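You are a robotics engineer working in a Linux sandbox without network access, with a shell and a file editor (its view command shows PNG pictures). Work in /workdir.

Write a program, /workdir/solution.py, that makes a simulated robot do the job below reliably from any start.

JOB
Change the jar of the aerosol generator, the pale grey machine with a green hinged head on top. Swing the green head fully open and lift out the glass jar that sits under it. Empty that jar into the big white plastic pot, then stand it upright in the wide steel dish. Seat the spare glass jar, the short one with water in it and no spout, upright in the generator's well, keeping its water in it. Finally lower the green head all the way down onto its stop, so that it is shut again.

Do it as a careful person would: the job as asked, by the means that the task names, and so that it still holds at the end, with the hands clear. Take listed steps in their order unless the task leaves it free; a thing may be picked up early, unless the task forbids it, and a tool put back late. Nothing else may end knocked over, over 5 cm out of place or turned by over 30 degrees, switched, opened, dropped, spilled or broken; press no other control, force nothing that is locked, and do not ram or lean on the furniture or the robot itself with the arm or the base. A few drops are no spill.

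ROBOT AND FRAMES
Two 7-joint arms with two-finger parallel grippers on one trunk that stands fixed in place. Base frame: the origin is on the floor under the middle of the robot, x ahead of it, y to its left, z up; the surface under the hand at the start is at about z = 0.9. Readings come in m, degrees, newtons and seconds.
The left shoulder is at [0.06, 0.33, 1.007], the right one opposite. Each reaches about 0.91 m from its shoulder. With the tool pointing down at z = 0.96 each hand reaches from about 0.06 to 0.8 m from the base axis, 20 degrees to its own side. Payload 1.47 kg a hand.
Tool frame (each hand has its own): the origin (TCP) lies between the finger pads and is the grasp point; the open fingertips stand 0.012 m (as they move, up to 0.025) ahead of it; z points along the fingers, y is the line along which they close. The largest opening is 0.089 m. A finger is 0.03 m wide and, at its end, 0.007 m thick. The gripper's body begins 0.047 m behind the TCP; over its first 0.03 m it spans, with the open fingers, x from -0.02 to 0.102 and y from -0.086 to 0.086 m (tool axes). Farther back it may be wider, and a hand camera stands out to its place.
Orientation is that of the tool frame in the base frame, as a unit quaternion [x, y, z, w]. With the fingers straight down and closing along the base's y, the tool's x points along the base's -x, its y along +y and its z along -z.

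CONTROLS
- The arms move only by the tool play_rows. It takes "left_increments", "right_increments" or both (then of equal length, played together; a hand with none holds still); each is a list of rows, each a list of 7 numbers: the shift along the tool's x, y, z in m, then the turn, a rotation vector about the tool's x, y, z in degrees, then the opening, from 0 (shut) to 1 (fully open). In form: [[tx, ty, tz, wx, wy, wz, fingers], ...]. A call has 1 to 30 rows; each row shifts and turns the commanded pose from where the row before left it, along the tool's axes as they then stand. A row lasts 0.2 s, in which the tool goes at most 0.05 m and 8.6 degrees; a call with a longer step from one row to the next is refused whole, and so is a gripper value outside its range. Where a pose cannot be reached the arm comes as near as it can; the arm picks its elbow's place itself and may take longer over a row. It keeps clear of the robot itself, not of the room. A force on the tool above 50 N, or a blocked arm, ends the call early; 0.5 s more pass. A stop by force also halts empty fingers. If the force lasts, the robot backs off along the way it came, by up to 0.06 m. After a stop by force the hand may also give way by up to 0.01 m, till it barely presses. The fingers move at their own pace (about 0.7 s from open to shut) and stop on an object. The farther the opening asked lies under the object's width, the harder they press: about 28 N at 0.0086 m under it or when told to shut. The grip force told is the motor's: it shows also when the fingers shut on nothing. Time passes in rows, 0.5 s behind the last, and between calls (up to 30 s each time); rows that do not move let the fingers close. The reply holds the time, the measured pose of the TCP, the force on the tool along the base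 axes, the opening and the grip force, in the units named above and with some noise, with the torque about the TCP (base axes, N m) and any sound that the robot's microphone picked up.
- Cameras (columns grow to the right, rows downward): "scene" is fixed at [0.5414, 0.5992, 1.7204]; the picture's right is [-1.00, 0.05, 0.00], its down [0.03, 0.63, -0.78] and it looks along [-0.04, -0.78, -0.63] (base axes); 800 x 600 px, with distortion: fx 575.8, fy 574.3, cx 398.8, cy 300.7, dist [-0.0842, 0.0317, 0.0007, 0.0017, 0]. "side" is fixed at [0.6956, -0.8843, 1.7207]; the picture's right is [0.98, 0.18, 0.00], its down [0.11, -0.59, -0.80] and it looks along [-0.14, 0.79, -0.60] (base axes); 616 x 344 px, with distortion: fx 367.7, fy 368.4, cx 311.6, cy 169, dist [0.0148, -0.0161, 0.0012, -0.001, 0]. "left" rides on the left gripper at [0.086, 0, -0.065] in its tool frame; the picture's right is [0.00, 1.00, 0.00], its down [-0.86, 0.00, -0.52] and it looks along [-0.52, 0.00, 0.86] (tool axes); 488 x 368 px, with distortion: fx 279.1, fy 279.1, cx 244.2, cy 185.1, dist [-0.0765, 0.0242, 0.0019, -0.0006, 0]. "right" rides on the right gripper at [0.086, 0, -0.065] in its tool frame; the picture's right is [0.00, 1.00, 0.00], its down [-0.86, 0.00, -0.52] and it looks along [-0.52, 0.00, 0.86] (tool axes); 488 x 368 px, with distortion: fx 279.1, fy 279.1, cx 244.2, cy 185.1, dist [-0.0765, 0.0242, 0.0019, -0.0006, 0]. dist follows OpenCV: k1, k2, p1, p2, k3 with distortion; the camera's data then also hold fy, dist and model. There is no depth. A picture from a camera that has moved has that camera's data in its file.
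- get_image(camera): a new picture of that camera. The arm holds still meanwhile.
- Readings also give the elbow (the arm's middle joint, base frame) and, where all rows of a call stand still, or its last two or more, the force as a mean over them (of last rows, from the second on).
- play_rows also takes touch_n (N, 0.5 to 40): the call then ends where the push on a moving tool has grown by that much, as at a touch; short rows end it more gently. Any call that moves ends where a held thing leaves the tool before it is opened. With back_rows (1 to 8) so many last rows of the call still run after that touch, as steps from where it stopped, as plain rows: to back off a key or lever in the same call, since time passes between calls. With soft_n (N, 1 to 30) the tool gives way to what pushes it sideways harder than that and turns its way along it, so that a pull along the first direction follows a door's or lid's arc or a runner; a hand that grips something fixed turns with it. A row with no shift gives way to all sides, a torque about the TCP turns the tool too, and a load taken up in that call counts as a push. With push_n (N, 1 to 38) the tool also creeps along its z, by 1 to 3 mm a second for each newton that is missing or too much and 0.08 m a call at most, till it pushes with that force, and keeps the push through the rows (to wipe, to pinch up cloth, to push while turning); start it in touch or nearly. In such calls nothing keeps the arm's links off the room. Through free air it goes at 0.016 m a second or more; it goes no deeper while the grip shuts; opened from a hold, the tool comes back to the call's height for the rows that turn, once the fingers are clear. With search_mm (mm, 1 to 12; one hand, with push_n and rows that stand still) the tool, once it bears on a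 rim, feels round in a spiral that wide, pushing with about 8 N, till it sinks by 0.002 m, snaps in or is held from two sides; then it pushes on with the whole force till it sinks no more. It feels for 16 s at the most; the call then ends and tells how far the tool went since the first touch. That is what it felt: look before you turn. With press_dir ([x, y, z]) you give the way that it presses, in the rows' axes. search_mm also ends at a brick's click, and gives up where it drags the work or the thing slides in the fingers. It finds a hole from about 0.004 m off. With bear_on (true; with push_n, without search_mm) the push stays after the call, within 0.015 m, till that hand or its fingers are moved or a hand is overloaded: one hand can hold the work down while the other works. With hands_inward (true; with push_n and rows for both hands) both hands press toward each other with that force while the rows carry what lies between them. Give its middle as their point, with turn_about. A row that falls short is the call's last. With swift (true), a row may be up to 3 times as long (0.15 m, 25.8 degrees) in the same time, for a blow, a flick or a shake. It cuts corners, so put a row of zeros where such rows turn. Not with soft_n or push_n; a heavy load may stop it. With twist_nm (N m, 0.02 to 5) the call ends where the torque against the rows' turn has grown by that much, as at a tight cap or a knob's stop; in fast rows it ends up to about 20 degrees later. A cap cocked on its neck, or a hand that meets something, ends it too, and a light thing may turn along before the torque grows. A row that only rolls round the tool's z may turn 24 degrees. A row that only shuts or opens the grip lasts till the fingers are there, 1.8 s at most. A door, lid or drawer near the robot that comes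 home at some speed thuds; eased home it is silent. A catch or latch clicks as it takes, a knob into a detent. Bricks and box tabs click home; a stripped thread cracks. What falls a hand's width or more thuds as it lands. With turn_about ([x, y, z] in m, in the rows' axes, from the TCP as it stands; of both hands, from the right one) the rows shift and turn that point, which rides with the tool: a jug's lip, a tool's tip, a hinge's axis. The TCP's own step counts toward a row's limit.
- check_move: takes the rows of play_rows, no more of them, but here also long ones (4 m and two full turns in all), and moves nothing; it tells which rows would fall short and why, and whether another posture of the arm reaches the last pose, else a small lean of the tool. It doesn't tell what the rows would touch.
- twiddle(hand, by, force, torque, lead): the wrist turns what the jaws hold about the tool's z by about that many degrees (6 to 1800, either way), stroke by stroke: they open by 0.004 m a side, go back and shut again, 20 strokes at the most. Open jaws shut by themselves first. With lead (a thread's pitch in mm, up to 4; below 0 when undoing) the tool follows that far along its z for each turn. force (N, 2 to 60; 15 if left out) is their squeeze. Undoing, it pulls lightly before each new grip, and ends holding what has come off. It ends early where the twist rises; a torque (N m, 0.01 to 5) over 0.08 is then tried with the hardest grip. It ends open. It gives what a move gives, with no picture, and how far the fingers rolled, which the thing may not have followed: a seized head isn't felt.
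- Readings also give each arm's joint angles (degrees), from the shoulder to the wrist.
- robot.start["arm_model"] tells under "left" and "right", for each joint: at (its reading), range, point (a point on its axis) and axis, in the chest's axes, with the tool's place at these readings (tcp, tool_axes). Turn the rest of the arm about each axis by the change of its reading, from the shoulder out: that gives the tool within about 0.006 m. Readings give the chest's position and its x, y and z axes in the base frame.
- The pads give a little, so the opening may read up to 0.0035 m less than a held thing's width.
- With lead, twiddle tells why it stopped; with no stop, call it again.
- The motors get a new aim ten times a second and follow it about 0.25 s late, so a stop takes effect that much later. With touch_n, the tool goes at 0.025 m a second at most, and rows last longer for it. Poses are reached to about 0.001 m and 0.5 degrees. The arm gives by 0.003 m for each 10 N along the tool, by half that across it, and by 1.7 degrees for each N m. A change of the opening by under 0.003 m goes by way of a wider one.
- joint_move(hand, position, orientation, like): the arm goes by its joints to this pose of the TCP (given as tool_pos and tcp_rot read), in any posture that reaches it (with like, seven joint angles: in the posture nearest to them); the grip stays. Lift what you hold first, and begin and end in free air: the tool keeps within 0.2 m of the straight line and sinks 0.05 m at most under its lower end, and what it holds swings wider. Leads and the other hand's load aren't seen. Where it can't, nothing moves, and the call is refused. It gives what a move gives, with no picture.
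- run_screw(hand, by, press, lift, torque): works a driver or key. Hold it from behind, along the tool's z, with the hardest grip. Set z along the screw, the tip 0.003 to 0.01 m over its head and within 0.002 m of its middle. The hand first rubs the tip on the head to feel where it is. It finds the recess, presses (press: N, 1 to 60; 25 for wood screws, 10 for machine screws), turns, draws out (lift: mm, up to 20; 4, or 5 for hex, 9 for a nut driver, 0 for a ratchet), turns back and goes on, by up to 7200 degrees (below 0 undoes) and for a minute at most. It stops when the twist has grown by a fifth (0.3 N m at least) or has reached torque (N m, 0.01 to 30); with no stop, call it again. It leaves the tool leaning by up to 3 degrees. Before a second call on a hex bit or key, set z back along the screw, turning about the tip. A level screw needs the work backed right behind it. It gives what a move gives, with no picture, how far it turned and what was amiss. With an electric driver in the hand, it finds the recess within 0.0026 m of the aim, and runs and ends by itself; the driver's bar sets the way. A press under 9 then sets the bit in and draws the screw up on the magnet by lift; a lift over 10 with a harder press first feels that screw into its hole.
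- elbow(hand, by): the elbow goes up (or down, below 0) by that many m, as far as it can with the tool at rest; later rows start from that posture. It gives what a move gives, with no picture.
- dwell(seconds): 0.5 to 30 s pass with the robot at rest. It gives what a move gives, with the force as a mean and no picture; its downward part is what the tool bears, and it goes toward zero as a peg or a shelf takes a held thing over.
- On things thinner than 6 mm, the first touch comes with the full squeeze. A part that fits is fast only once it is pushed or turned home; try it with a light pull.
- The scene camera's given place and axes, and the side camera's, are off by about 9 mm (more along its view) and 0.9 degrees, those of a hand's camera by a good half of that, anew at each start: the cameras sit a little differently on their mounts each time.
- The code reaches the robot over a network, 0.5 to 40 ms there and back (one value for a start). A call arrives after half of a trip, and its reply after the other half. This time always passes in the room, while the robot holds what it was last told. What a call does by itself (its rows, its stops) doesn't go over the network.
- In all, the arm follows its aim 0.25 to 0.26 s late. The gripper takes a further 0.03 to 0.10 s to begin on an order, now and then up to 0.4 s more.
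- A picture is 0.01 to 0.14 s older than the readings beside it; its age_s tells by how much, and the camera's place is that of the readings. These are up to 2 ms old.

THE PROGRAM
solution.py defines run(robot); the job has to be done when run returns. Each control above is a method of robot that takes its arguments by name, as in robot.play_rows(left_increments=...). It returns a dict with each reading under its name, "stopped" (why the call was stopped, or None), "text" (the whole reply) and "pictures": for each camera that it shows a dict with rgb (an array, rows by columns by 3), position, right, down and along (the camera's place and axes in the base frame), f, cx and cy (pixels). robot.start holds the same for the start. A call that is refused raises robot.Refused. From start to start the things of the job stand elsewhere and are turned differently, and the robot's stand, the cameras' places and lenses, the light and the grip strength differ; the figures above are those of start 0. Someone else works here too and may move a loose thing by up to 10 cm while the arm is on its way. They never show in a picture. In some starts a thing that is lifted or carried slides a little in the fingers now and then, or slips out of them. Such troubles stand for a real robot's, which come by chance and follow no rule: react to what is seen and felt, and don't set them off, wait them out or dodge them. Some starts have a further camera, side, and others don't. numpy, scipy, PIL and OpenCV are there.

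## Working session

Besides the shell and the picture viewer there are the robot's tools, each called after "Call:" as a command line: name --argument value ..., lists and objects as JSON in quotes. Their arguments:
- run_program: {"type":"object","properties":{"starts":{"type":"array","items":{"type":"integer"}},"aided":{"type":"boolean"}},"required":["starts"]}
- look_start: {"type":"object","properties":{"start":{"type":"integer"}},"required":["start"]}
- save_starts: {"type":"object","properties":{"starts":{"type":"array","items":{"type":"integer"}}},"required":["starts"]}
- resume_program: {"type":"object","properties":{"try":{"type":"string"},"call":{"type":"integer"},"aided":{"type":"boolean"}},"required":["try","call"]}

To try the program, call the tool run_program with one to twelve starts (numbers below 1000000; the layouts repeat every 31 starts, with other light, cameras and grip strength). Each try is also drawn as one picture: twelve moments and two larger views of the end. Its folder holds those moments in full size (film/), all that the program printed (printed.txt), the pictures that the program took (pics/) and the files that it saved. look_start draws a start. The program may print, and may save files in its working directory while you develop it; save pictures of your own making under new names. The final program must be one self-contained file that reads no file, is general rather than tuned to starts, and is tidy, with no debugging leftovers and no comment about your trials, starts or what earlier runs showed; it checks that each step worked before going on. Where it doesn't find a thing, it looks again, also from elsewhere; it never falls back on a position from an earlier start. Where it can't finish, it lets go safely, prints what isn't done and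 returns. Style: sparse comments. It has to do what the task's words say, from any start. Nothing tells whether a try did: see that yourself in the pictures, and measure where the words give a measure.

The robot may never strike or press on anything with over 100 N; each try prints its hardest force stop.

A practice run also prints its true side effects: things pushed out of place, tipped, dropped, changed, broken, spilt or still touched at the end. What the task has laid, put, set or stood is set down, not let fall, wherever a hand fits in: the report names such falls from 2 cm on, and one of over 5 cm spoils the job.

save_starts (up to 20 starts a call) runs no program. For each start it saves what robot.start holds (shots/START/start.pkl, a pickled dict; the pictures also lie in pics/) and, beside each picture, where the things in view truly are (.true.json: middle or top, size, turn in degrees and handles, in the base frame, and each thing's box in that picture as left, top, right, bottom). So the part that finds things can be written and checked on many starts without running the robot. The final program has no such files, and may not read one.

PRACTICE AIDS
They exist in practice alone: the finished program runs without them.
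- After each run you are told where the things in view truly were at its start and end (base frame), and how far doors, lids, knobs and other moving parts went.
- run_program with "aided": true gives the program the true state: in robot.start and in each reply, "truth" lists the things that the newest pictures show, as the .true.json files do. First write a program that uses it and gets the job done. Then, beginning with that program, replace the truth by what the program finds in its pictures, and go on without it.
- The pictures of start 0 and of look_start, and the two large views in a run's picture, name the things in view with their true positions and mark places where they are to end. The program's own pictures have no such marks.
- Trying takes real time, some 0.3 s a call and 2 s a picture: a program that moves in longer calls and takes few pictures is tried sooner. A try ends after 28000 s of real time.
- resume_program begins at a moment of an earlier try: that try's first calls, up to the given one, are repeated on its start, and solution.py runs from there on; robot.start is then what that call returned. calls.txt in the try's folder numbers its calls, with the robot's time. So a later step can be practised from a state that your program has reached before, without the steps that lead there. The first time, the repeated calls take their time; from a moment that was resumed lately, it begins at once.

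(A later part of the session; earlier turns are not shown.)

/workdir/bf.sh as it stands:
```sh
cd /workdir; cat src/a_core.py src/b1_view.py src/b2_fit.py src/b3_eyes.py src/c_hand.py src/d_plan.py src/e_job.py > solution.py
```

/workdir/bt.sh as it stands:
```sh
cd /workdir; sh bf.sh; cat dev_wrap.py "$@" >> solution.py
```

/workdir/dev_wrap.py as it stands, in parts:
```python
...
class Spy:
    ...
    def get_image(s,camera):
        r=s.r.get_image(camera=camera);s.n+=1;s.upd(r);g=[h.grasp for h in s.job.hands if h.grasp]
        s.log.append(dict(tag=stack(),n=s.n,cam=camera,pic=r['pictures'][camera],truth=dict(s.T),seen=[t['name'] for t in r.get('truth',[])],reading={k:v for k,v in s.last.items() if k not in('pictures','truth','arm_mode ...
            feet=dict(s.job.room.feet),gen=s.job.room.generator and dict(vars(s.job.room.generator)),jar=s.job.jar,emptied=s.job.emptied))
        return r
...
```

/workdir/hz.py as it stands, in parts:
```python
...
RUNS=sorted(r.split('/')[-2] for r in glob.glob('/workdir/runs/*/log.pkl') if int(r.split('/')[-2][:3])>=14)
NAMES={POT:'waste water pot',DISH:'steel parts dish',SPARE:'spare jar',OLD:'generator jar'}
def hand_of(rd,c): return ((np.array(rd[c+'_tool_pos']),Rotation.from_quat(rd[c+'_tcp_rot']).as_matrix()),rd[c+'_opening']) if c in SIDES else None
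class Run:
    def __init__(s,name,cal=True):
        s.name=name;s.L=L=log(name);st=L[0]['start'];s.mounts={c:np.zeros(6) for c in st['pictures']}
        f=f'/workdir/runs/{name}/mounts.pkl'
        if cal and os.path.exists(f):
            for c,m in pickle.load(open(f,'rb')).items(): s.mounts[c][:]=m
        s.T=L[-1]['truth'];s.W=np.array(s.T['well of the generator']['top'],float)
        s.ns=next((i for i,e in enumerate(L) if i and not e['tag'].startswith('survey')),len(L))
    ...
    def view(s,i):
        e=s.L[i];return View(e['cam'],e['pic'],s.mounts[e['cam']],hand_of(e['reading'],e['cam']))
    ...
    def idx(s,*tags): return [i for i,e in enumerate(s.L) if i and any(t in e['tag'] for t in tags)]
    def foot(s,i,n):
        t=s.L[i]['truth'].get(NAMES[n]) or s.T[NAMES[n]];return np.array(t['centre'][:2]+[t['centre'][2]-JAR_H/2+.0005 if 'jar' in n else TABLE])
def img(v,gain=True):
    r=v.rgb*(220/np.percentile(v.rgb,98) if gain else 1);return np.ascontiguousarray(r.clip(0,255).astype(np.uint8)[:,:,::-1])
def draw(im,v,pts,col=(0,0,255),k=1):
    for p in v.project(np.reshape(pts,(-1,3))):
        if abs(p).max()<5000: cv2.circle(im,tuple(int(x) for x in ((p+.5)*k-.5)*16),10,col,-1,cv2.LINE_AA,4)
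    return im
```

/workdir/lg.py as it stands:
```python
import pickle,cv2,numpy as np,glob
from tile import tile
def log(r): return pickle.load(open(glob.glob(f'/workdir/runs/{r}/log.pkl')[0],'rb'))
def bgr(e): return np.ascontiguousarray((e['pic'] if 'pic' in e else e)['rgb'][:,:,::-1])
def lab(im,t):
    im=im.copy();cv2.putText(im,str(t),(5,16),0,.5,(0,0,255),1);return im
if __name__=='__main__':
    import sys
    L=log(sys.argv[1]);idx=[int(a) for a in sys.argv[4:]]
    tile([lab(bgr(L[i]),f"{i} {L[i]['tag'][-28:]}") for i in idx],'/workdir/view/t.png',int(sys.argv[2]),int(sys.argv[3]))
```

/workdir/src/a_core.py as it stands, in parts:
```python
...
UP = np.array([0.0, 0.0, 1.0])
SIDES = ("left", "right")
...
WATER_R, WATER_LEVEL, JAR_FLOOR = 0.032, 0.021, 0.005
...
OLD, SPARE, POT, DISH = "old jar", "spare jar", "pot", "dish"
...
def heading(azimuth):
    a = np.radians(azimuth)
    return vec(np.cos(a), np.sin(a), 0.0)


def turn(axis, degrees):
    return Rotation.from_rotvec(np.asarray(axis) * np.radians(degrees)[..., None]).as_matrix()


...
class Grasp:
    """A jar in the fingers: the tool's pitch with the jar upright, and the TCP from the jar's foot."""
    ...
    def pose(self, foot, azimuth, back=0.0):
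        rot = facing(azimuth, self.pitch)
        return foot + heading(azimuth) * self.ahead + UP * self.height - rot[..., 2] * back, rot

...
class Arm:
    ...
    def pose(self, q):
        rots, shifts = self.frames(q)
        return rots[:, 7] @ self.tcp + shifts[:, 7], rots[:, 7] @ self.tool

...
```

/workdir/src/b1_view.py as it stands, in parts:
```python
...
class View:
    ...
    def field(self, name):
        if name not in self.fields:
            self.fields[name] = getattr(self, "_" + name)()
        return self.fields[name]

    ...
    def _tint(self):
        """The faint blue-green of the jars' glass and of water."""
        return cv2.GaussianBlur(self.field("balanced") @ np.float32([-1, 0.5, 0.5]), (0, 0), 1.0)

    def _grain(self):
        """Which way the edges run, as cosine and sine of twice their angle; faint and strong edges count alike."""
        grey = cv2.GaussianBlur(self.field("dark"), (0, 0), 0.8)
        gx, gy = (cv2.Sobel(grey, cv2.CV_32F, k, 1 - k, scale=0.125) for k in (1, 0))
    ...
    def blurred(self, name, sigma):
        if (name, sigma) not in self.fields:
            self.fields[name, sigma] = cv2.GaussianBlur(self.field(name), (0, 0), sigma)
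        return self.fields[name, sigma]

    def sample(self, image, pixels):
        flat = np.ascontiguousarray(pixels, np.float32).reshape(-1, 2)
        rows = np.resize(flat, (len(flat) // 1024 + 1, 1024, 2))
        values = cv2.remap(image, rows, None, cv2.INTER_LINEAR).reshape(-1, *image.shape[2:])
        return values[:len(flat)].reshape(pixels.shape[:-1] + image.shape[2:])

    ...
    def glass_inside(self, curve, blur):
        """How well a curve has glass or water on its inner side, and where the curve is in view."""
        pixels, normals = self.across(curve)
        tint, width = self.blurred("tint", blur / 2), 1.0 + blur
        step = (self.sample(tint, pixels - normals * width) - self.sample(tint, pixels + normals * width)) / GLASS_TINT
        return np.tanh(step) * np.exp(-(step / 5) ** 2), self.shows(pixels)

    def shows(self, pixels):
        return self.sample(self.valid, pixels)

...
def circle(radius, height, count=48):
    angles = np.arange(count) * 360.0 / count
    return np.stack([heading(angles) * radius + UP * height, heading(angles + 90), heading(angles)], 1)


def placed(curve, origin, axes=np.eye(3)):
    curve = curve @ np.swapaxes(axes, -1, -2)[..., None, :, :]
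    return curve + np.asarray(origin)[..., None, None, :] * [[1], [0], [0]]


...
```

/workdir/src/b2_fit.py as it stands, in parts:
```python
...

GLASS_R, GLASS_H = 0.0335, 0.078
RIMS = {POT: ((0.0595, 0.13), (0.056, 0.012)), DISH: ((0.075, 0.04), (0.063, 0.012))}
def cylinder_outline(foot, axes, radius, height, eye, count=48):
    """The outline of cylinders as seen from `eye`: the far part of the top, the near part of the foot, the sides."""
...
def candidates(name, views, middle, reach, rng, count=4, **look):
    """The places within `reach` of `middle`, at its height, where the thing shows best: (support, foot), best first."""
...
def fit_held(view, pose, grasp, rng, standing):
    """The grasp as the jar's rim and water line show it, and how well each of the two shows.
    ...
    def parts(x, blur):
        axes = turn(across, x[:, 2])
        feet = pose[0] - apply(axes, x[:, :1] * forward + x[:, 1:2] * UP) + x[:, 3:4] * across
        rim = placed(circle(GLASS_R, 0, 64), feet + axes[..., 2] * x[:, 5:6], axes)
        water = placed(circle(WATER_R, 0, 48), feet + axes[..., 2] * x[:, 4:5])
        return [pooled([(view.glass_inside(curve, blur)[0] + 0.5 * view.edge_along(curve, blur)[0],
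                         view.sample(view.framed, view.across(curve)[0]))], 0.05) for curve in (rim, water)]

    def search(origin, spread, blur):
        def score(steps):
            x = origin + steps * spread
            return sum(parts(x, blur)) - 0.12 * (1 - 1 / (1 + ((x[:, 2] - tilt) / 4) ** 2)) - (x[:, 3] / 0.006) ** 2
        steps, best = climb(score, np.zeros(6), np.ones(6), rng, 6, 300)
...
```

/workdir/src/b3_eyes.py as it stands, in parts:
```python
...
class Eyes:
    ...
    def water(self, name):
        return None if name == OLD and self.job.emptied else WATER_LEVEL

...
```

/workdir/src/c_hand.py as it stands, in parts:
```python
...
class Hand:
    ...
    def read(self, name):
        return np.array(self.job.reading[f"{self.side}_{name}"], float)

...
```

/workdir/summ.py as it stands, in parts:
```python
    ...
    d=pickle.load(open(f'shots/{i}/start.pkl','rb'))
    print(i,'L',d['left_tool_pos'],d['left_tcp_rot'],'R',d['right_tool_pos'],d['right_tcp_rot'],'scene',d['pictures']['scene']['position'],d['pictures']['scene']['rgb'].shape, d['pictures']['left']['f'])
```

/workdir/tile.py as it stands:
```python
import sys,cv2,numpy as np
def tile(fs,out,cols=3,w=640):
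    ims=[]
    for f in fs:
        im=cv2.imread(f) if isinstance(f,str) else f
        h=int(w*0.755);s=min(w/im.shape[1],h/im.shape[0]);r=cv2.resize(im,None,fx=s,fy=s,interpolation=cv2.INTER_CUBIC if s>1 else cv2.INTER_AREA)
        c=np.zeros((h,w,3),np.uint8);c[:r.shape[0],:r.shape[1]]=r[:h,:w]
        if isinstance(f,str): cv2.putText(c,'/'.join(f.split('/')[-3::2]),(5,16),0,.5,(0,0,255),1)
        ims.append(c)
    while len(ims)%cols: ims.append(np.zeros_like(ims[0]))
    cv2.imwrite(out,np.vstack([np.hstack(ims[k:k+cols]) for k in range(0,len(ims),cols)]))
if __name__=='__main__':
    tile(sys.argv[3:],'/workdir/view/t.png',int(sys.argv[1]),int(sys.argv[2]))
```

```bash
cd /workdir
python - <<'EOF'
from hz import *
for r in ('017_start0','017_start13'):
    L=log(r);print(r,[(i,e['n'],e['cam'][0],e['tag'].replace('handle.','')[-26:]) for i,e in enumerate(L) if i and (120<e['n']<140 and r[-1]=='0' or 199<e['n']<250 and r[-1]=='3')])
L=log('017_start13')
for e in L[1:]:
    if 199<e['n']<250 and e['grasp']:
        t=e['truth']['spare jar'];print(e['n'],e['tag'][-16:],t['centre'],t['tilt'],e['reading']['left_tool_pos'],{k:round(float(v),4) for k,v in e['grasp'].items()},e['gen']['well'],e['truth']['well of the generator']['top'])
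EOF
```

```text
017_start0 [(29, 121, 'r', 'dish.still_there.find.take'), (30, 122, 's', 'there.find.take_fixed.take'), (31, 123, 's', 'there.find.take_fixed.take'), (32, 129, 'r', 'look_for_jar.find.take'), (33, 137, 'r', '_in.look_for_jar.find.take')]
017_start13 [(46, 205, 'l', '_in.look_for_jar.find.take'), (47, 207, 'l', '_in.look_for_jar.find.take'), (48, 210, 'l', 'take.close_in.held.take'), (49, 213, 'l', 'lift.held.take'), (50, 216, 'l', 'seat.held.take'), (51, 217, 'l', 'seat.well.take'), (52, 219, 'l', 'seat.held.take'), (53, 225, 'l', 'seat.held.take'), (54, 226, 'l', 'seat.well.take'), (55, 228, 'l', 'seat.held.take'), (56, 234, 'l', 'seat.held.take'), (57, 235, 'l', 'seat.well.take'), (58, 237, 'l', 'seat.held.take'), (59, 243, 'l', 'look_for_jar.find.take'), (60, 249, 'l', 'ng_head.see_head.head.take')]
210 ose_in.held.take [0.33, 0.115, 0.939] 0 [0.3303, 0.1189, 0.9445] {'pitch': 31.534, 'ahead': -0.003, 'height': 0.046, 'level': 0.021, 'rim': 0.079} [0.7071 0.11   0.9991] [0.705, 0.11, 1.0]
213 e.lift.held.take [0.33, 0.115, 1.114] 0 [0.3303, 0.119, 1.1192] {'pitch': 31.534, 'ahead': -0.0017, 'height': 0.046, 'level': 0.0225, 'rim': 0.0815} [0.7071 0.11   0.9991] [0.705, 0.11, 1.0]
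216 e.seat.held.take [0.592, 0.146, 1.112] 0 [0.5903, 0.1475, 1.1194] {'pitch': 32.5264, 'ahead': -0.002, 'height': 0.046, 'level': 0.0225, 'rim': 0.0815} [0.7071 0.11   0.9991] [0.705, 0.11, 1.0]
217 e.seat.well.take [0.592, 0.146, 1.112] 0 [0.5903, 0.1475, 1.1194] {'pitch': 31.9274, 'ahead': -0.0014, 'height': 0.0483, 'level': 0.0225, 'rim': 0.0815} [0.7071 0.11   0.9991] [0.705, 0.11, 1.0]
219 e.seat.held.take [0.708, 0.11, 1.069] 0 [0.7058, 0.112, 1.0765] {'pitch': 31.9274, 'ahead': -0.0014, 'height': 0.0483, 'level': 0.0225, 'rim': 0.0815} [0.7061 0.1102 0.9996] [0.705, 0.11, 1.0]
225 e.seat.held.take [0.593, 0.146, 1.115] 1 [0.5911, 0.1472, 1.1227] {'pitch': 31.1145, 'ahead': -0.0008, 'height': 0.048, 'level': 0.0225, 'rim': 0.0815} [0.7061 0.1102 0.9996] [0.705, 0.11, 1.0]
226 e.seat.well.take [0.593, 0.146, 1.116] 1 [0.5911, 0.1472, 1.1227] {'pitch': 31.489, 'ahead': -0.0013, 'height': 0.0481, 'level': 0.0225, 'rim': 0.0815} [0.7061 0.1102 0.9996] [0.705, 0.11, 1.0]
228 e.seat.held.take [0.706, 0.112, 1.072] 1 [0.7045, 0.1126, 1.0791] {'pitch': 31.489, 'ahead': -0.0013, 'height': 0.0481, 'level': 0.0225, 'rim': 0.0815} [0.7057 0.1103 1.    ] [0.705, 0.11, 1.0]
234 e.seat.held.take [0.591, 0.146, 1.117] 1 [0.5902, 0.1462, 1.1245] {'pitch': 30.818, 'ahead': 0.0001, 'height': 0.0483, 'level': 0.0225, 'rim': 0.0815} [0.7057 0.1103 1.    ] [0.705, 0.11, 1.0]
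235 e.seat.well.take [0.592, 0.145, 1.117] 1 [0.5902, 0.1462, 1.1245] {'pitch': 31.7127, 'ahead': 0.0002, 'height': 0.0484, 'level': 0.0225, 'rim': 0.0815} [0.7057 0.1103 1.    ] [0.705, 0.11, 1.0]
237 e.seat.held.take [0.706, 0.109, 1.071] 0 [0.7048, 0.1096, 1.0782] {'pitch': 31.7127, 'ahead': 0.0002, 'height': 0.0484, 'level': 0.0225, 'rim': 0.0815} [0.7055 0.1103 1.0001] [0.705, 0.11, 1.0]
```

```bash
cd /workdir && sed -n '218,226p' runs/017_start13/calls.txt; cat > solution.py <<'EOF'
import numpy as np
from scipy.spatial.transform import Rotation
def show(tag,r):
    print(tag,r.get('time_s'),r['left_tool_pos'],r['left_ft_force'],r['left_wrist_torque'],r['left_opening'],r['stopped'],[l for l in r['text'].split('\n') if l and not l.startswith(('left_','right_','time_s','chest','left j','right j'))],[(t['centre'],t['tilt']) for t in r.get('truth',[]) if t['name']=='spare jar'])
def run(robot):
    show('start',robot.start);r=robot.dwell(seconds=.5);show('dwell',r)
    rot=Rotation.from_quat(r['left_tcp_rot']).as_matrix();f=(.068-.013)/.0886
    down=(rot.T@[0,0,-1]).tolist()
    r=robot.play_rows(left_increments=[[0,0,0,0,0,0,f]]*3,push_n=5,search_mm=5,press_dir=down);show('search',r)
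    r=robot.dwell(seconds=.5);show('dwell',r)
    p=robot.get_image(camera='left');print([(t['centre'],t['tilt']) for t in p.get('truth',[]) if t['name']=='spare jar'])
    r=robot.play_rows(left_increments=[[*(np.array(down)*.003),0,0,0,f]]*8,touch_n=4);show('lower',r)
    p=robot.get_image(camera='left');print([(t['centre'],t['tilt']) for t in p.get('truth',[]) if t['name']=='spare jar'])
EOF
```

```text
218 422.9 s play_rows
219 422.9 s get_image
220 423.9 s play_rows
221 425.8 s play_rows
222 426.8 s dwell
223 428.3 s play_rows
224 431.2 s play_rows
225 431.2 s get_image
226 431.4 s get_image
```

Call:
resume_program --try "017_start13" --call 221 --aided true

```text
start 13: the program ran to its end; ended at 433 s after 6 calls; force stops 0; side effects: jar is still touched; picture: runs/018_start13/film.png
truly, at the start (base frame, m): generator head middle [0.724, 0.11, 1.091], turned to -0.0 degrees (shut 0.0, open 100.0); generator jar middle [0.705, 0.11, 1.039], turned -90.0 degrees; waste water pot middle [0.23, -0.03, 0.965], turned 102.0 degrees; steel parts dish middle [0.225, 0.299, 0.921], turned -90.0 degrees; spare jar middle [0.318, 0.125, 0.939], turned -122.0 degrees; well of the generator top [0.705, 0.11, 1.0], turned -90.0 degrees; absolute filter middle [0.495, -0.36, 0.95], turned -86.0 degrees; clogged filter middle [0.52, -0.27, 0.95], turned -77.0 degrees; coarse filter middle [0.515, -0.455, 0.95], turned -99.0 degrees; memory card middle [0.48, -0.18, 0.902], turned -78.0 degrees; fan speed dial middle [0.648, -0.262, 0.962], turned to -120.0 degrees (shut -120.0, open 120.0); memory card middle [0.57, -0.165, 0.902], turned -107.0 degrees
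truly, at the end (base frame, m): generator head middle [0.807, 0.11, 1.159], turned to 100.0 degrees (shut 0.0, open 100.0); generator jar middle [0.228, 0.3, 0.953], turned 139.0 degrees; waste water pot middle [0.23, -0.03, 0.965], turned 102.0 degrees; steel parts dish middle [0.225, 0.299, 0.921], turned -90.0 degrees; spare jar middle [0.707, 0.111, 1.04], turned -68.0 degrees; well of the generator top [0.705, 0.11, 1.0], turned -90.0 degrees; aerosol generator middle [0.725, 0.11, 0.988], turned -90.0 degrees; generator switch middle [0.614, 0.046, 0.951], turned to -12.0 degrees (shut -12.0, open 12.0); rubber stamp middle [0.58, -0.04, 0.939], turned -90.0 degrees; sponge middle [0.76, 0.31, 0.916]; ink pad middle [0.515, 0.14, 0.908], turned -90.0 degrees; aerosol generator cord middle [0.923, 0.088, 0.922]; wash bottle middle [0.9, 0.279, 1.005], turned -90.0 degrees; fan switch middle [0.654, -0.128, 0.936], turned to -12.0 degrees (shut -12.0, open 12.0); aerosol generator plug middle [0.988, 0.07, 1.02], turned -90.0 degrees; flask of salt water middle [0.64, 0.39, 0.972], turned -90.0 degrees
truly, parts that move: generator head turns from 0 (shut) to 100 (open) degrees: -0 at the start, -0 to 100 on the way, 100 at the end; fan speed dial turns from -120 (shut) to 120 (open) degrees: -120 at the start, -120 to -120 on the way, -120 at the end; cleaner spray trigger turns from 0 (shut) to 20 (open) degrees: -0 at the start, -0 to -0 on the way, -0 at the end; lab balance side door slides from 0 (shut) to 108 (open) mm: 0 at the start, 0 to 0 on the way, 0 at the end; lab balance tare button slides from 0 (shut) to 2 (open) mm: -0 at the start, -0 to -0 on the way, -0 at the end; generator switch turns from -12 (shut) to 12 (open) degrees: -12 at the start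, -12 to -12 on the way, -12 at the end; fan switch turns from -12 (shut) to 12 (open) degrees: -12 at the start, -12 to -12 on the way, -12 at the end
start 425.8 [0.7055, 0.112, 1.062] [-0.5, -0.4, 1.0] [0.02, -0.06, 0.02] 0.0676 stopped in row 7 (left hand): the force on the tool changed by as much as was asked; the commanded pose now lies on the row's line, as far along as the tool got ["stopped in row 7 (left hand): the force on the tool changed by as much as was asked; the commanded pose now lies on the row's line, as far along as the tool got"] [([0.708, 0.11, 1.055], 1)]
dwell 426.8 [0.7056, 0.1119, 1.062] [-1.0, -1.4, 0.2] [0.01, 0.02, -0.05] 0.0676 None [] [([0.708, 0.11, 1.055], 1)]
search 431.4 [0.7057, 0.112, 1.0469] [-0.6, -0.3, 0.5] [-0.02, 0.03, 0.0] 0.0676 stopped in row 3 (left hand): it sank and bears again, or is held from two sides; the commanded pose is now the measured one ['the left tool went since the first touch: [0.0002, 0.0, -0.0151]', 'stopped in row 3 (left hand): it sank and bears again, or is held from two sides; the commanded pose is now the measured one'] [([0.708, 0.111, 1.04], 0)]
dwell 432.4 [0.7056, 0.112, 1.0469] [0.4, -0.3, 0.9] [0.03, 0.07, 0.03] 0.0676 None [] [([0.708, 0.111, 1.04], 0)]
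[([0.708, 0.111, 1.04], 0)]
lower 433.4 [0.7053, 0.1122, 1.0468] [-0.3, 0.3, 1.2] [0.02, 0.05, -0.03] 0.0676 stopped in row 3 (left hand): the force on the tool changed by as much as was asked; the commanded pose now lies on the row's line, as far along as the tool got ["stopped in row 3 (left hand): the force on the tool changed by as much as was asked; the commanded pose now lies on the row's line, as far along as the tool got"] [([0.707, 0.111, 1.04], 0)]
[([0.707, 0.111, 1.04], 0)]
```

```bash
cd /workdir && sh bt.sh && cat > t_d.py <<'EOF'
from hz import *
rng=np.random.default_rng(0);ims=[]
for r in RUNS:
    R=Run(r);done=R.idx('stand_in_dish')
    if not done: continue
    i=done[-1] if 'dish.find' in R.L[done[-1]]['tag'] else None
    ii=[i] if i else [k+1 for k in done if k+1 not in done]
    for i in ii:
        v=R.view(i);f=R.foot(i,OLD)
        a=candidates(OLD,[v],f,(.004,.004),rng,1,water=None)[0];c=candidates(OLD,[v],f,(.12,.12),rng,4,water=None)
        print(r,i,'stay %.2f'%a[0],((a[1]-f)*1e3).round(1)[:2],[(round(float(s),2),((p-f)*1e3).round()[:2].tolist()) for s,p in c[:2]])
        if r.startswith('017'):
            im=img(v);draw(im,v,cylinder_outline(f,np.eye(3),GLASS_R,GLASS_H,v.pose()[0])[:,0]);ims+=[im,cv2.applyColorMap((v.field('tint')*1500+100).clip(0,255).astype(np.uint8),cv2.COLORMAP_TURBO)]
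tile(ims,'view/t.png',4,480)
EOF
python t_d.py
```

```text
014_start12 20 stay 0.61 [-2.2 -2.3] [(0.61, [-2.0, -2.0]), (0.2, [-83.0, 122.0])]
014_start22 20 stay 0.63 [ 0.4 -1.9] [(0.63, [0.0, -2.0]), (0.14, [104.0, 9.0])]
015_start29 20 stay 0.55 [2.2 4.1] [(0.55, [2.0, 4.0]), (0.14, [-78.0, -64.0])]
015_start4 20 stay 0.60 [1.3 1. ] [(0.6, [1.0, 1.0]), (0.17, [82.0, 17.0])]
015_start6 20 stay 0.62 [-0.1 -1.6] [(0.62, [-0.0, -2.0]), (0.21, [116.0, 83.0])]
015_start9 20 stay 0.59 [-2.3 -0.6] [(0.59, [-2.0, -1.0]), (0.13, [1.0, 105.0])]
016_start13 20 stay 0.53 [ 0.1 -0.4] [(0.53, [0.0, -0.0]), (0.19, [71.0, -93.0])]
016_start27 22 stay 0.45 [-0.1  0.5] [(0.45, [-0.0, 1.0]), (0.16, [-8.0, -122.0])]
016_start32 22 stay 0.60 [0.6 0.7] [(0.6, [1.0, 1.0]), (0.17, [-53.0, -93.0])]
016_start33 22 stay 0.61 [0.5 0.2] [(0.61, [0.0, 0.0]), (0.17, [51.0, 39.0])]
016_start36 22 stay 0.61 [ 2.  -0.3] [(0.61, [2.0, -0.0]), (0.19, [76.0, 27.0])]
016_start38 19 stay 0.62 [-0.3  0.6] [(0.62, [-0.0, 1.0]), (0.17, [6.0, 38.0])]
016_start39 19 stay 0.46 [-1.4  0.3] [(0.46, [-1.0, 0.0]), (0.27, [31.0, -21.0])]
016_start41 22 stay 0.61 [ 1.1 -1.6] [(0.61, [1.0, -2.0]), (0.21, [86.0, 57.0])]
017_start0 32 stay 0.29 [-2.   4.9] [(0.38, [12.0, -27.0]), (0.29, [-2.0, 5.0])]
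017_start0 55 stay 0.40 [-0.3  3. ] [(0.4, [-0.0, 3.0]), (0.33, [-3.0, -33.0])]
017_start13 32 stay 0.51 [2.  1.1] [(0.51, [2.0, 1.0]), (0.24, [-79.0, 116.0])]
017_start22 32 stay 0.58 [-0.3 -1. ] [(0.58, [-0.0, -1.0]), (0.23, [6.0, 84.0])]
017_start29 32 stay 0.60 [1.6 3.5] [(0.6, [2.0, 3.0]), (0.16, [-109.0, -19.0])]
```

View /workdir/view/t.png

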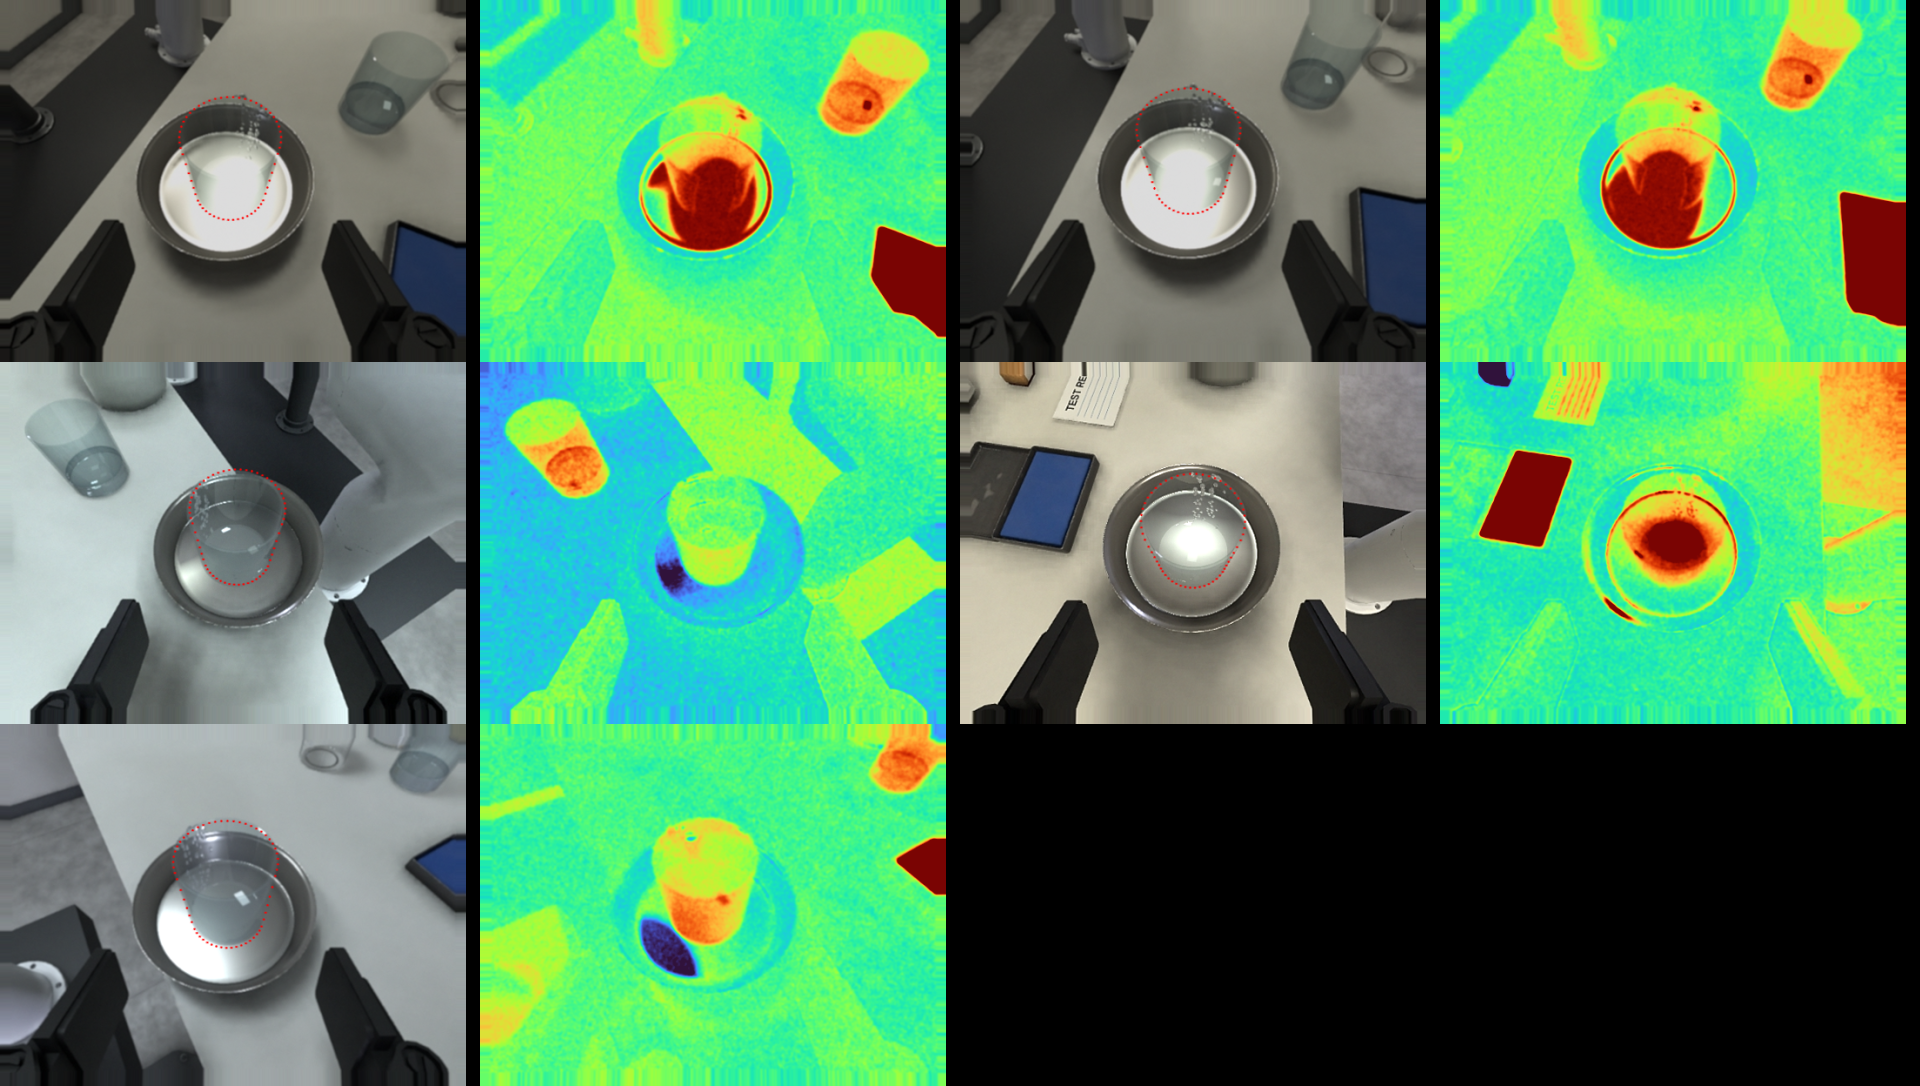

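```bash
cd /workdir && python - <<'EOF'
from hz import *
R=Run('017_start0');v=R.view(32);print(v.rgb[200:260:10,255].round())
R=Run('017_start22');v=R.view(32);print(v.rgb[170:230:10,268].round())
s=open('src/b1_view.py').read()
s=s.replace('''        """The faint blue-green of the jars' glass and of water."""
        return cv2.GaussianBlur(self.field("balanced") @ np.float32([-1, 0.5, 0.5]), (0, 0), 1.0)
''','''        """The faint blue-green of the jars' glass and of water."""
        return cv2.GaussianBlur(self.field("balanced") @ np.float32([-1, 0.5, 0.5]), (0, 0), 1.0)

    def _glare(self):
        return cv2.dilate((self.rgb.max(2) > 251).astype(np.float32), np.ones((3, 3)))
''')
s=s.replace('''        return np.tanh(step) * np.exp(-(step / 5) ** 2), self.shows(pixels)
''','''        clear = self.sample(self.blurred("glare", width), pixels) < 0.15
        return np.tanh(step) * np.exp(-(step / 5) ** 2) * clear, self.shows(pixels) * clear
''')
open('src/b1_view.py','w').write(s)
EOF
python t_d.py | tail -9
cat > t_h3.py <<'EOF'
"""bias of in-hand fits: error of the jar's foot (forward, across, up), replayed like the job does"""
from hz import *
rng=np.random.default_rng(0);E=[]
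for r in sys.argv[1:] or RUNS:
    R=Run(r);o=[];G=None
    for i in range(1,len(R.L)):
        e=R.L[i]
        if not e['grasp']: G=None;continue
        if e['cam'] not in SIDES: continue
        v=R.view(i);done=R.idx('stand_in_dish');n=e.get('jar') or (SPARE if done and i>done[-1] else OLD);T=e['truth'][NAMES[n]]
        p,rot=v.hand[0];az=np.degrees(np.arctan2(rot[0,1],-rot[1,1]));first=G is None
        if first: G=Grasp(e['grasp']['pitch'],height=e['grasp']['height'])
        if 'empty.held' in e['tag'] or 'shows_water' in e['tag']:
            o.append('W%.2f'%fit_held(v,v.hand[0],G,rng,False)[2]);G.level=JAR_FLOOR
        G2,a,b=fit_held(v,v.hand[0],G,rng,first)
        if a>.3: G=G2
        tl=np.degrees(np.arctan2(-rot[2,2],rot[:,2]@heading(az)))-G.pitch
        A=turn(heading(az+90),tl);c=p-A@(G.ahead*heading(az)+(G.height-.0393)*UP);d=(c-T['centre'])*1e3
        x=[d@heading(az),d@heading(az+90),d[2],tl,T['tilt'],G.level==JAR_FLOOR,'seat' in e['tag'],first,a,b];E.append(x)
        if abs(d).max()>2.6 or abs(abs(tl)-T['tilt'])>3: o.append('%d:%.0f %.0f %.0f t%.0f/%d %d,%d'%(i,*x[:5],a*10,b*10))
    print(r,*o,sep='|')
E=np.array(E,float)
for name,k in(('first',E[:,7]>0),('full',(E[:,5]==0)&(E[:,7]==0)),('seat',E[:,6]>0),('empty',E[:,5]>0)): print(name,k.sum(),E[k,:4].mean(0).round(2),E[k,:4].std(0).round(2),E[k,8:].min(0).round(2))
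EOF
python t_h3.py
```

```text
[[254. 254. 255.]
 [255. 255. 255.]
 [255. 255. 255.]
 [255. 255. 255.]
 [255. 254. 255.]
 [255. 255. 255.]]
[[ 88.  90.  85.]
 [124. 127. 120.]
 [169. 176. 165.]
 [194. 202. 189.]
 [196. 204. 191.]
 [173. 179. 169.]]
016_start36 22 stay 0.61 [ 2.1 -0.3] [(0.61, [2.0, -0.0]), (0.18, [76.0, 27.0])]
016_start38 19 stay 0.62 [-0.3  0.6] [(0.62, [-0.0, 1.0]), (0.16, [3.0, 44.0])]
016_start39 19 stay 0.47 [-1.  0.] [(0.47, [-1.0, 0.0]), (0.25, [28.0, -25.0])]
016_start41 22 stay 0.60 [ 1.5 -2. ] [(0.6, [2.0, -2.0]), (0.21, [86.0, 57.0])]
017_start0 32 stay 0.47 [-0.2  0.6] [(0.47, [-0.0, 1.0]), (0.33, [6.0, -30.0])]
017_start0 55 stay 0.53 [-0.6  1.4] [(0.53, [-1.0, 1.0]), (0.28, [11.0, -31.0])]
017_start13 32 stay 0.51 [2.  1.1] [(0.51, [2.0, 1.0]), (0.24, [-79.0, 116.0])]
017_start22 32 stay 0.58 [-0.3 -1. ] [(0.58, [-0.0, -1.0]), (0.23, [6.0, 84.0])]
017_start29 32 stay 0.60 [1.  2.6] [(0.6, [1.0, 2.0]), (0.16, [-109.0, -19.0])]
014_start12|W0.20
014_start22|W0.21|19:3 -1 1 t-8/0 8,3
015_start13
015_start27
015_start29|W0.12|24:1 -0 -3 t1/0 5,8|25:-0 0 -3 t-1/0 7,9
015_start4|W0.06
015_start6|W0.23
015_start9|W0.25
016_start13|W0.03|23:-4 0 0 t-0/0 9,10|24:-3 -0 1 t0/0 7,9
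016_start27|W0.14|20:-3 -0 -1 t-1/0 7,2|21:-3 0 -2 t-0/0 8,3
016_start32|W0.27
016_start33|W0.20
016_start36|W0.10
016_start38|W0.03
016_start39|W0.09
016_start41|W0.11
017_start0|16:-0 0 4 t-0/0 7,8|17:-1 0 3 t-1/0 7,9|18:0 -0 3 t1/1 7,10|21:-1 -0 3 t-1/0 8,10|W0.15|26:-0 0 3 t-1/0 7,2|29:-0 0 3 t0/1 8,2
017_start13|W0.17|29:-3 -0 2 t-0/0 6,2
017_start22|W0.15|29:3 -0 1 t-7/0 9,2
017_start29|W0.15
first 40 [-0.89 -0.02  0.3  -0.06] [0.82 0.28 1.21 0.2 ] [0.63 0.43]
full 123 [-0.76  0.01 -0.08 -0.53] [0.74 0.3  1.41 0.79] [0.51 0.35]
seat 46 [-0.83  0.04 -0.24 -0.45] [0.63 0.3  1.38 0.84] [0.61 0.83]
empty 58 [-0.66 -0.05  0.14 -1.07] [1.21 0.33 1.27 2.38] [0.62 0.17]
```

```bash
cd /workdir && python - <<'EOF'
s=open('src/b2_fit.py').read()
s=s.replace("rim = placed(circle(GLASS_R, 0, 64)","rim = placed(circle(LIP_R, 0, 64)").replace("GLASS_R, GLASS_H = 0.0335, 0.078","GLASS_R, GLASS_H, LIP_R = 0.0335, 0.078, 0.0335")
s=s.replace("            return sum(parts(x, blur)) - 0.12 * (1 - 1 / (1 + ((x[:, 2] - tilt) / 4) ** 2)) - (x[:, 3] / 0.006) ** 2",
"""            rim, water = parts(x, blur)
            return (rim + water * (1.0 if grasp.level > JAR_FLOOR else 0.35)
                    - 0.12 * (1 - 1 / (1 + ((x[:, 2] - tilt) / 4) ** 2)) - (x[:, 3] / 0.006) ** 2)""")
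open('src/b2_fit.py','w').write(s)
s=open('t_h3.py').read()
s=s.replace("E=[]\n","E=[]\nexec(os.environ.get('SET',''))\n",1).replace("    print(r,*o,sep='|')","    if not os.environ.get('SET'): print(r,*o,sep='|')").replace("E[k,8:].min(0).round(2))","E[k,8:].min(0).round(2),E[k,8:].mean(0).round(3))")
open('t_h3.py','w').write(s)
EOF
RS="016_start13 016_start27 016_start33 016_start38 017_start0 017_start13 017_start22 017_start29 014_start22 015_start29"
for set in "hz.LIP_R=.0335" "hz.LIP_R=.0330" "hz.LIP_R=.034" "hz.WATER_R=.0315" "hz.WATER_R=.0325" "hz.WATER_R=.031"; do echo "SET='import hz;$set' python t_h3.py $RS > /tmp/h_$set.txt"; done | xargs -P2 -d'\n' -n1 sh -c; tail -n 5 /tmp/h_*.txt
```

```text
==> /tmp/h_hz.LIP_R=.0330.txt <==
first 22 [-1.18  0.05  0.47 -0.04] [1.05 0.26 1.44 0.21] [0.59 0.39] [0.83  0.954]
full 74 [-1.05  0.03  0.03 -0.55] [0.79 0.29 1.6  0.93] [0.54 0.35] [0.769 0.89 ]
seat 30 [-1.07  0.07 -0.12 -0.34] [0.7  0.3  1.49 0.93] [0.6  0.83] [0.75  0.902]
empty 34 [-1.19 -0.08  0.49 -0.73] [1.09 0.33 1.58 1.74] [0.63 0.16] [0.82  0.319]

==> /tmp/h_hz.LIP_R=.0335.txt <==
first 22 [-0.98  0.05  0.47 -0.04] [1.03 0.26 1.44 0.21] [0.6  0.43] [0.832 0.963]
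full 74 [-0.87  0.03 -0.01 -0.5 ] [0.78 0.29 1.59 0.9 ] [0.54 0.35] [0.769 0.896]
seat 30 [-0.82  0.07 -0.22 -0.39] [0.71 0.3  1.48 0.89] [0.61 0.83] [0.751 0.906]
empty 34 [-1.09 -0.08  0.44 -0.56] [1.11 0.33 1.53 1.76] [0.62 0.16] [0.82  0.321]

==> /tmp/h_hz.LIP_R=.034.txt <==
first 22 [-0.83  0.05  0.47 -0.04] [0.99 0.26 1.44 0.21] [0.63 0.45] [0.837 0.97 ]
full 74 [-0.76  0.03 -0.06 -0.29] [0.79 0.29 1.56 0.94] [0.54 0.35] [0.768 0.893]
seat 30 [-0.7   0.07 -0.25 -0.16] [0.7 0.3 1.5 0.9] [0.61 0.83] [0.75  0.908]
empty 34 [-0.99 -0.08  0.31 -0.32] [1.12 0.33 1.41 1.79] [0.62 0.16] [0.82  0.325]

==> /tmp/h_hz.WATER_R=.031.txt <==
first 22 [-1.1   0.05  0.47 -0.04] [0.97 0.26 1.44 0.21] [0.64 0.47] [0.838 0.978]
full 74 [-1.11  0.03 -0.02  0.03] [0.75 0.29 1.53 0.9 ] [0.54 0.35] [0.766 0.887]
seat 30 [-1.1   0.07 -0.19  0.22] [0.6  0.3  1.46 0.73] [0.61 0.82] [0.749 0.909]
empty 34 [-1.16 -0.08  0.32 -0.36] [1.16 0.33 1.44 1.74] [0.61 0.12] [0.819 0.315]

==> /tmp/h_hz.WATER_R=.0315.txt <==
first 22 [-1.05  0.05  0.47 -0.04] [0.98 0.26 1.44 0.21] [0.64 0.45] [0.837 0.971]
full 74 [-0.97  0.03 -0.03 -0.27] [0.78 0.29 1.53 0.92] [0.54 0.35] [0.767 0.891]
seat 30 [-0.92  0.07 -0.18 -0.16] [0.68 0.3  1.48 0.87] [0.61 0.83] [0.75  0.907]
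empty 34 [-1.13 -0.08  0.33 -0.45] [1.13 0.33 1.43 1.74] [0.62 0.15] [0.819 0.339]

==> /tmp/h_hz.WATER_R=.0325.txt <==
first 22 [-0.94  0.05  0.47 -0.04] [1.05 0.26 1.44 0.21] [0.59 0.39] [0.829 0.955]
full 74 [-0.85  0.03  0.   -0.56] [0.78 0.29 1.61 0.92] [0.53 0.35] [0.769 0.891]
seat 30 [-0.86  0.07 -0.18 -0.36] [0.67 0.3  1.49 0.86] [0.6  0.83] [0.751 0.901]
empty 34 [-1.   -0.08  0.49 -0.82] [1.12 0.33 1.59 1.93] [0.64 0.12] [0.821 0.27 ]
```

```bash
cd /workdir && sed -i 's/GLASS_R, GLASS_H, LIP_R = 0.0335, 0.078, 0.0335/GLASS_R, GLASS_H = 0.0335, 0.078/; s/circle(LIP_R, 0, 64)/circle(JAR_R, 0, 64)/' src/b2_fit.py && cat > solution.py <<'EOF'
import numpy as np
from scipy.spatial.transform import Rotation
def show(tag,r):
    print(tag,r.get('time_s'),r['left_tool_pos'],r['left_ft_force'],r['left_wrist_torque'],r['left_opening'],(r['stopped'] or '')[28:150],[(t['centre'],t['tilt']) for t in r.get('truth',[]) if t['name']=='spare jar'])
def run(robot):
    r=robot.dwell(seconds=.5);f=(.068-.013)/.0886;home=np.array(r['left_tool_pos'])-[.003,0,0]
    for off in ([.005,0,0],[-.005,0,0],[0,.005,0],[.003,-.006,0]):
        rot=Rotation.from_quat(r['left_tcp_rot']).as_matrix();down=rot.T@[0,0,-1]
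        d=rot.T@[0,0,home[2]-r['left_tool_pos'][2]];r=robot.play_rows(left_increments=[[*(d/4),0,0,0,f]]*4)
        d=rot.T@(home+off-r['left_tool_pos']);r=robot.play_rows(left_increments=[[*(d/2),0,0,0,f]]*2)
        r=robot.play_rows(left_increments=[[*(down*.003),0,0,0,f]]*14,touch_n=4);show('lower %s'%off,r)
        r=robot.play_rows(left_increments=[[0,0,0,0,0,0,f]]*3,push_n=5,search_mm=6,press_dir=down.tolist());show('  search',r)
EOF
```

```text
(no output)
```

Call:
resume_program --try "017_start13" --call 219 --aided true

```text
start 13: the program ran to its end; ended at 474 s after 17 calls; force stops 0; side effects: jar is still touched; picture: runs/019_start13/film.png
truly, at the start (base frame, m): generator head middle [0.724, 0.11, 1.091], turned to -0.0 degrees (shut 0.0, open 100.0); generator jar middle [0.705, 0.11, 1.039], turned -90.0 degrees; waste water pot middle [0.23, -0.03, 0.965], turned 102.0 degrees; steel parts dish middle [0.225, 0.299, 0.921], turned -90.0 degrees; spare jar middle [0.318, 0.125, 0.939], turned -122.0 degrees; well of the generator top [0.705, 0.11, 1.0], turned -90.0 degrees; absolute filter middle [0.495, -0.36, 0.95], turned -86.0 degrees; clogged filter middle [0.52, -0.27, 0.95], turned -77.0 degrees; coarse filter middle [0.515, -0.455, 0.95], turned -99.0 degrees; memory card middle [0.48, -0.18, 0.902], turned -78.0 degrees; fan speed dial middle [0.648, -0.262, 0.962], turned to -120.0 degrees (shut -120.0, open 120.0); memory card middle [0.57, -0.165, 0.902], turned -107.0 degrees
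truly, at the end (base frame, m): generator head middle [0.807, 0.11, 1.159], turned to 100.0 degrees (shut 0.0, open 100.0); generator jar middle [0.228, 0.3, 0.953], turned 139.0 degrees; waste water pot middle [0.23, -0.03, 0.965], turned 102.0 degrees; steel parts dish middle [0.225, 0.299, 0.921], turned -90.0 degrees; spare jar middle [0.706, 0.107, 1.039], turned -70.0 degrees; well of the generator top [0.705, 0.11, 1.0], turned -90.0 degrees; aerosol generator middle [0.725, 0.11, 0.988], turned -90.0 degrees; generator switch middle [0.614, 0.046, 0.951], turned to -12.0 degrees (shut -12.0, open 12.0); rubber stamp middle [0.58, -0.04, 0.939], turned -90.0 degrees; sponge middle [0.76, 0.31, 0.916]; ink pad middle [0.515, 0.14, 0.908], turned -90.0 degrees; aerosol generator cord middle [0.923, 0.088, 0.922]; wash bottle middle [0.9, 0.279, 1.005], turned -90.0 degrees; fan switch middle [0.654, -0.128, 0.936], turned to -12.0 degrees (shut -12.0, open 12.0); aerosol generator plug middle [0.988, 0.07, 1.02], turned -90.0 degrees; test record card middle [0.48, -0.03, 0.901], turned -90.0 degrees
truly, parts that move: generator head turns from 0 (shut) to 100 (open) degrees: -0 at the start, -0 to 100 on the way, 100 at the end; fan speed dial turns from -120 (shut) to 120 (open) degrees: -120 at the start, -120 to -120 on the way, -120 at the end; cleaner spray trigger turns from 0 (shut) to 20 (open) degrees: -0 at the start, -0 to -0 on the way, -0 at the end; lab balance side door slides from 0 (shut) to 108 (open) mm: 0 at the start, 0 to 0 on the way, 0 at the end; lab balance tare button slides from 0 (shut) to 2 (open) mm: -0 at the start, -0 to -0 on the way, -0 at the end; generator switch turns from -12 (shut) to 12 (open) degrees: -12 at the start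, -12 to -12 on the way, -12 at the end; fan switch turns from -12 (shut) to 12 (open) degrees: -12 at the start, -12 to -12 on the way, -12 at the end
lower [0.005, 0, 0] 428.1 [0.7065, 0.1118, 1.0631] [-1.6, -0.2, -0.5] [-0.02, 0.04, 0.02] 0.0679 : the force on the tool changed by as much as was asked; the commanded pose now lies on the row's line, as far along as th [([0.709, 0.11, 1.056], 0)]
  search 431.8 [0.7052, 0.1135, 1.0466] [0.0, -0.3, 0.5] [0.04, 0.06, 0.01] 0.0679 : it sank and bears again, or is held from two sides; the commanded pose is now the measured one [([0.707, 0.112, 1.04], 0)]
lower [-0.005, 0, 0] 435.8 [0.6969, 0.1117, 1.0659] [0.9, 0.0, 0.1] [-0.02, 0.0, 0.0] 0.0679 : the force on the tool changed by as much as was asked; the commanded pose now lies on the row's line, as far along as th [([0.699, 0.11, 1.059], 0)]
  search 443.2 [0.7026, 0.1151, 1.047] [-0.6, -1.5, 0.5] [0.03, 0.0, 0.04] 0.0679 : it sank and bears again, or is held from two sides; the commanded pose is now the measured one [([0.705, 0.113, 1.04], 0)]
lower [0, 0.005, 0] 448.4 [0.703, 0.1153, 1.0467] [0.9, -2.1, -0.5] [-0.03, 0.0, 0.05] 0.0679 ): the force on the tool changed by as much as was asked; the commanded pose now lies on the row's line, as far along as t [([0.705, 0.114, 1.04], 0)]
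  search 465.7 [0.702, 0.1147, 1.0467] [-1.0, -0.1, 4.3] [0.03, 0.15, 0.02] 0.0679  [([0.704, 0.113, 1.039], 0)]
lower [0.003, -0.006, 0] 469.7 [0.7047, 0.1083, 1.0631] [-0.4, 1.4, -0.4] [0.07, 0.01, -0.03] 0.0679 : the force on the tool changed by as much as was asked; the commanded pose now lies on the row's line, as far along as th [([0.707, 0.107, 1.056], 0)]
  search 473.6 [0.7037, 0.1083, 1.0467] [0.8, 0.3, 0.0] [0.04, 0.02, 0.02] 0.0679 : it sank and bears again, or is held from two sides; the commanded pose is now the measured one [([0.706, 0.107, 1.039], 0)]
```

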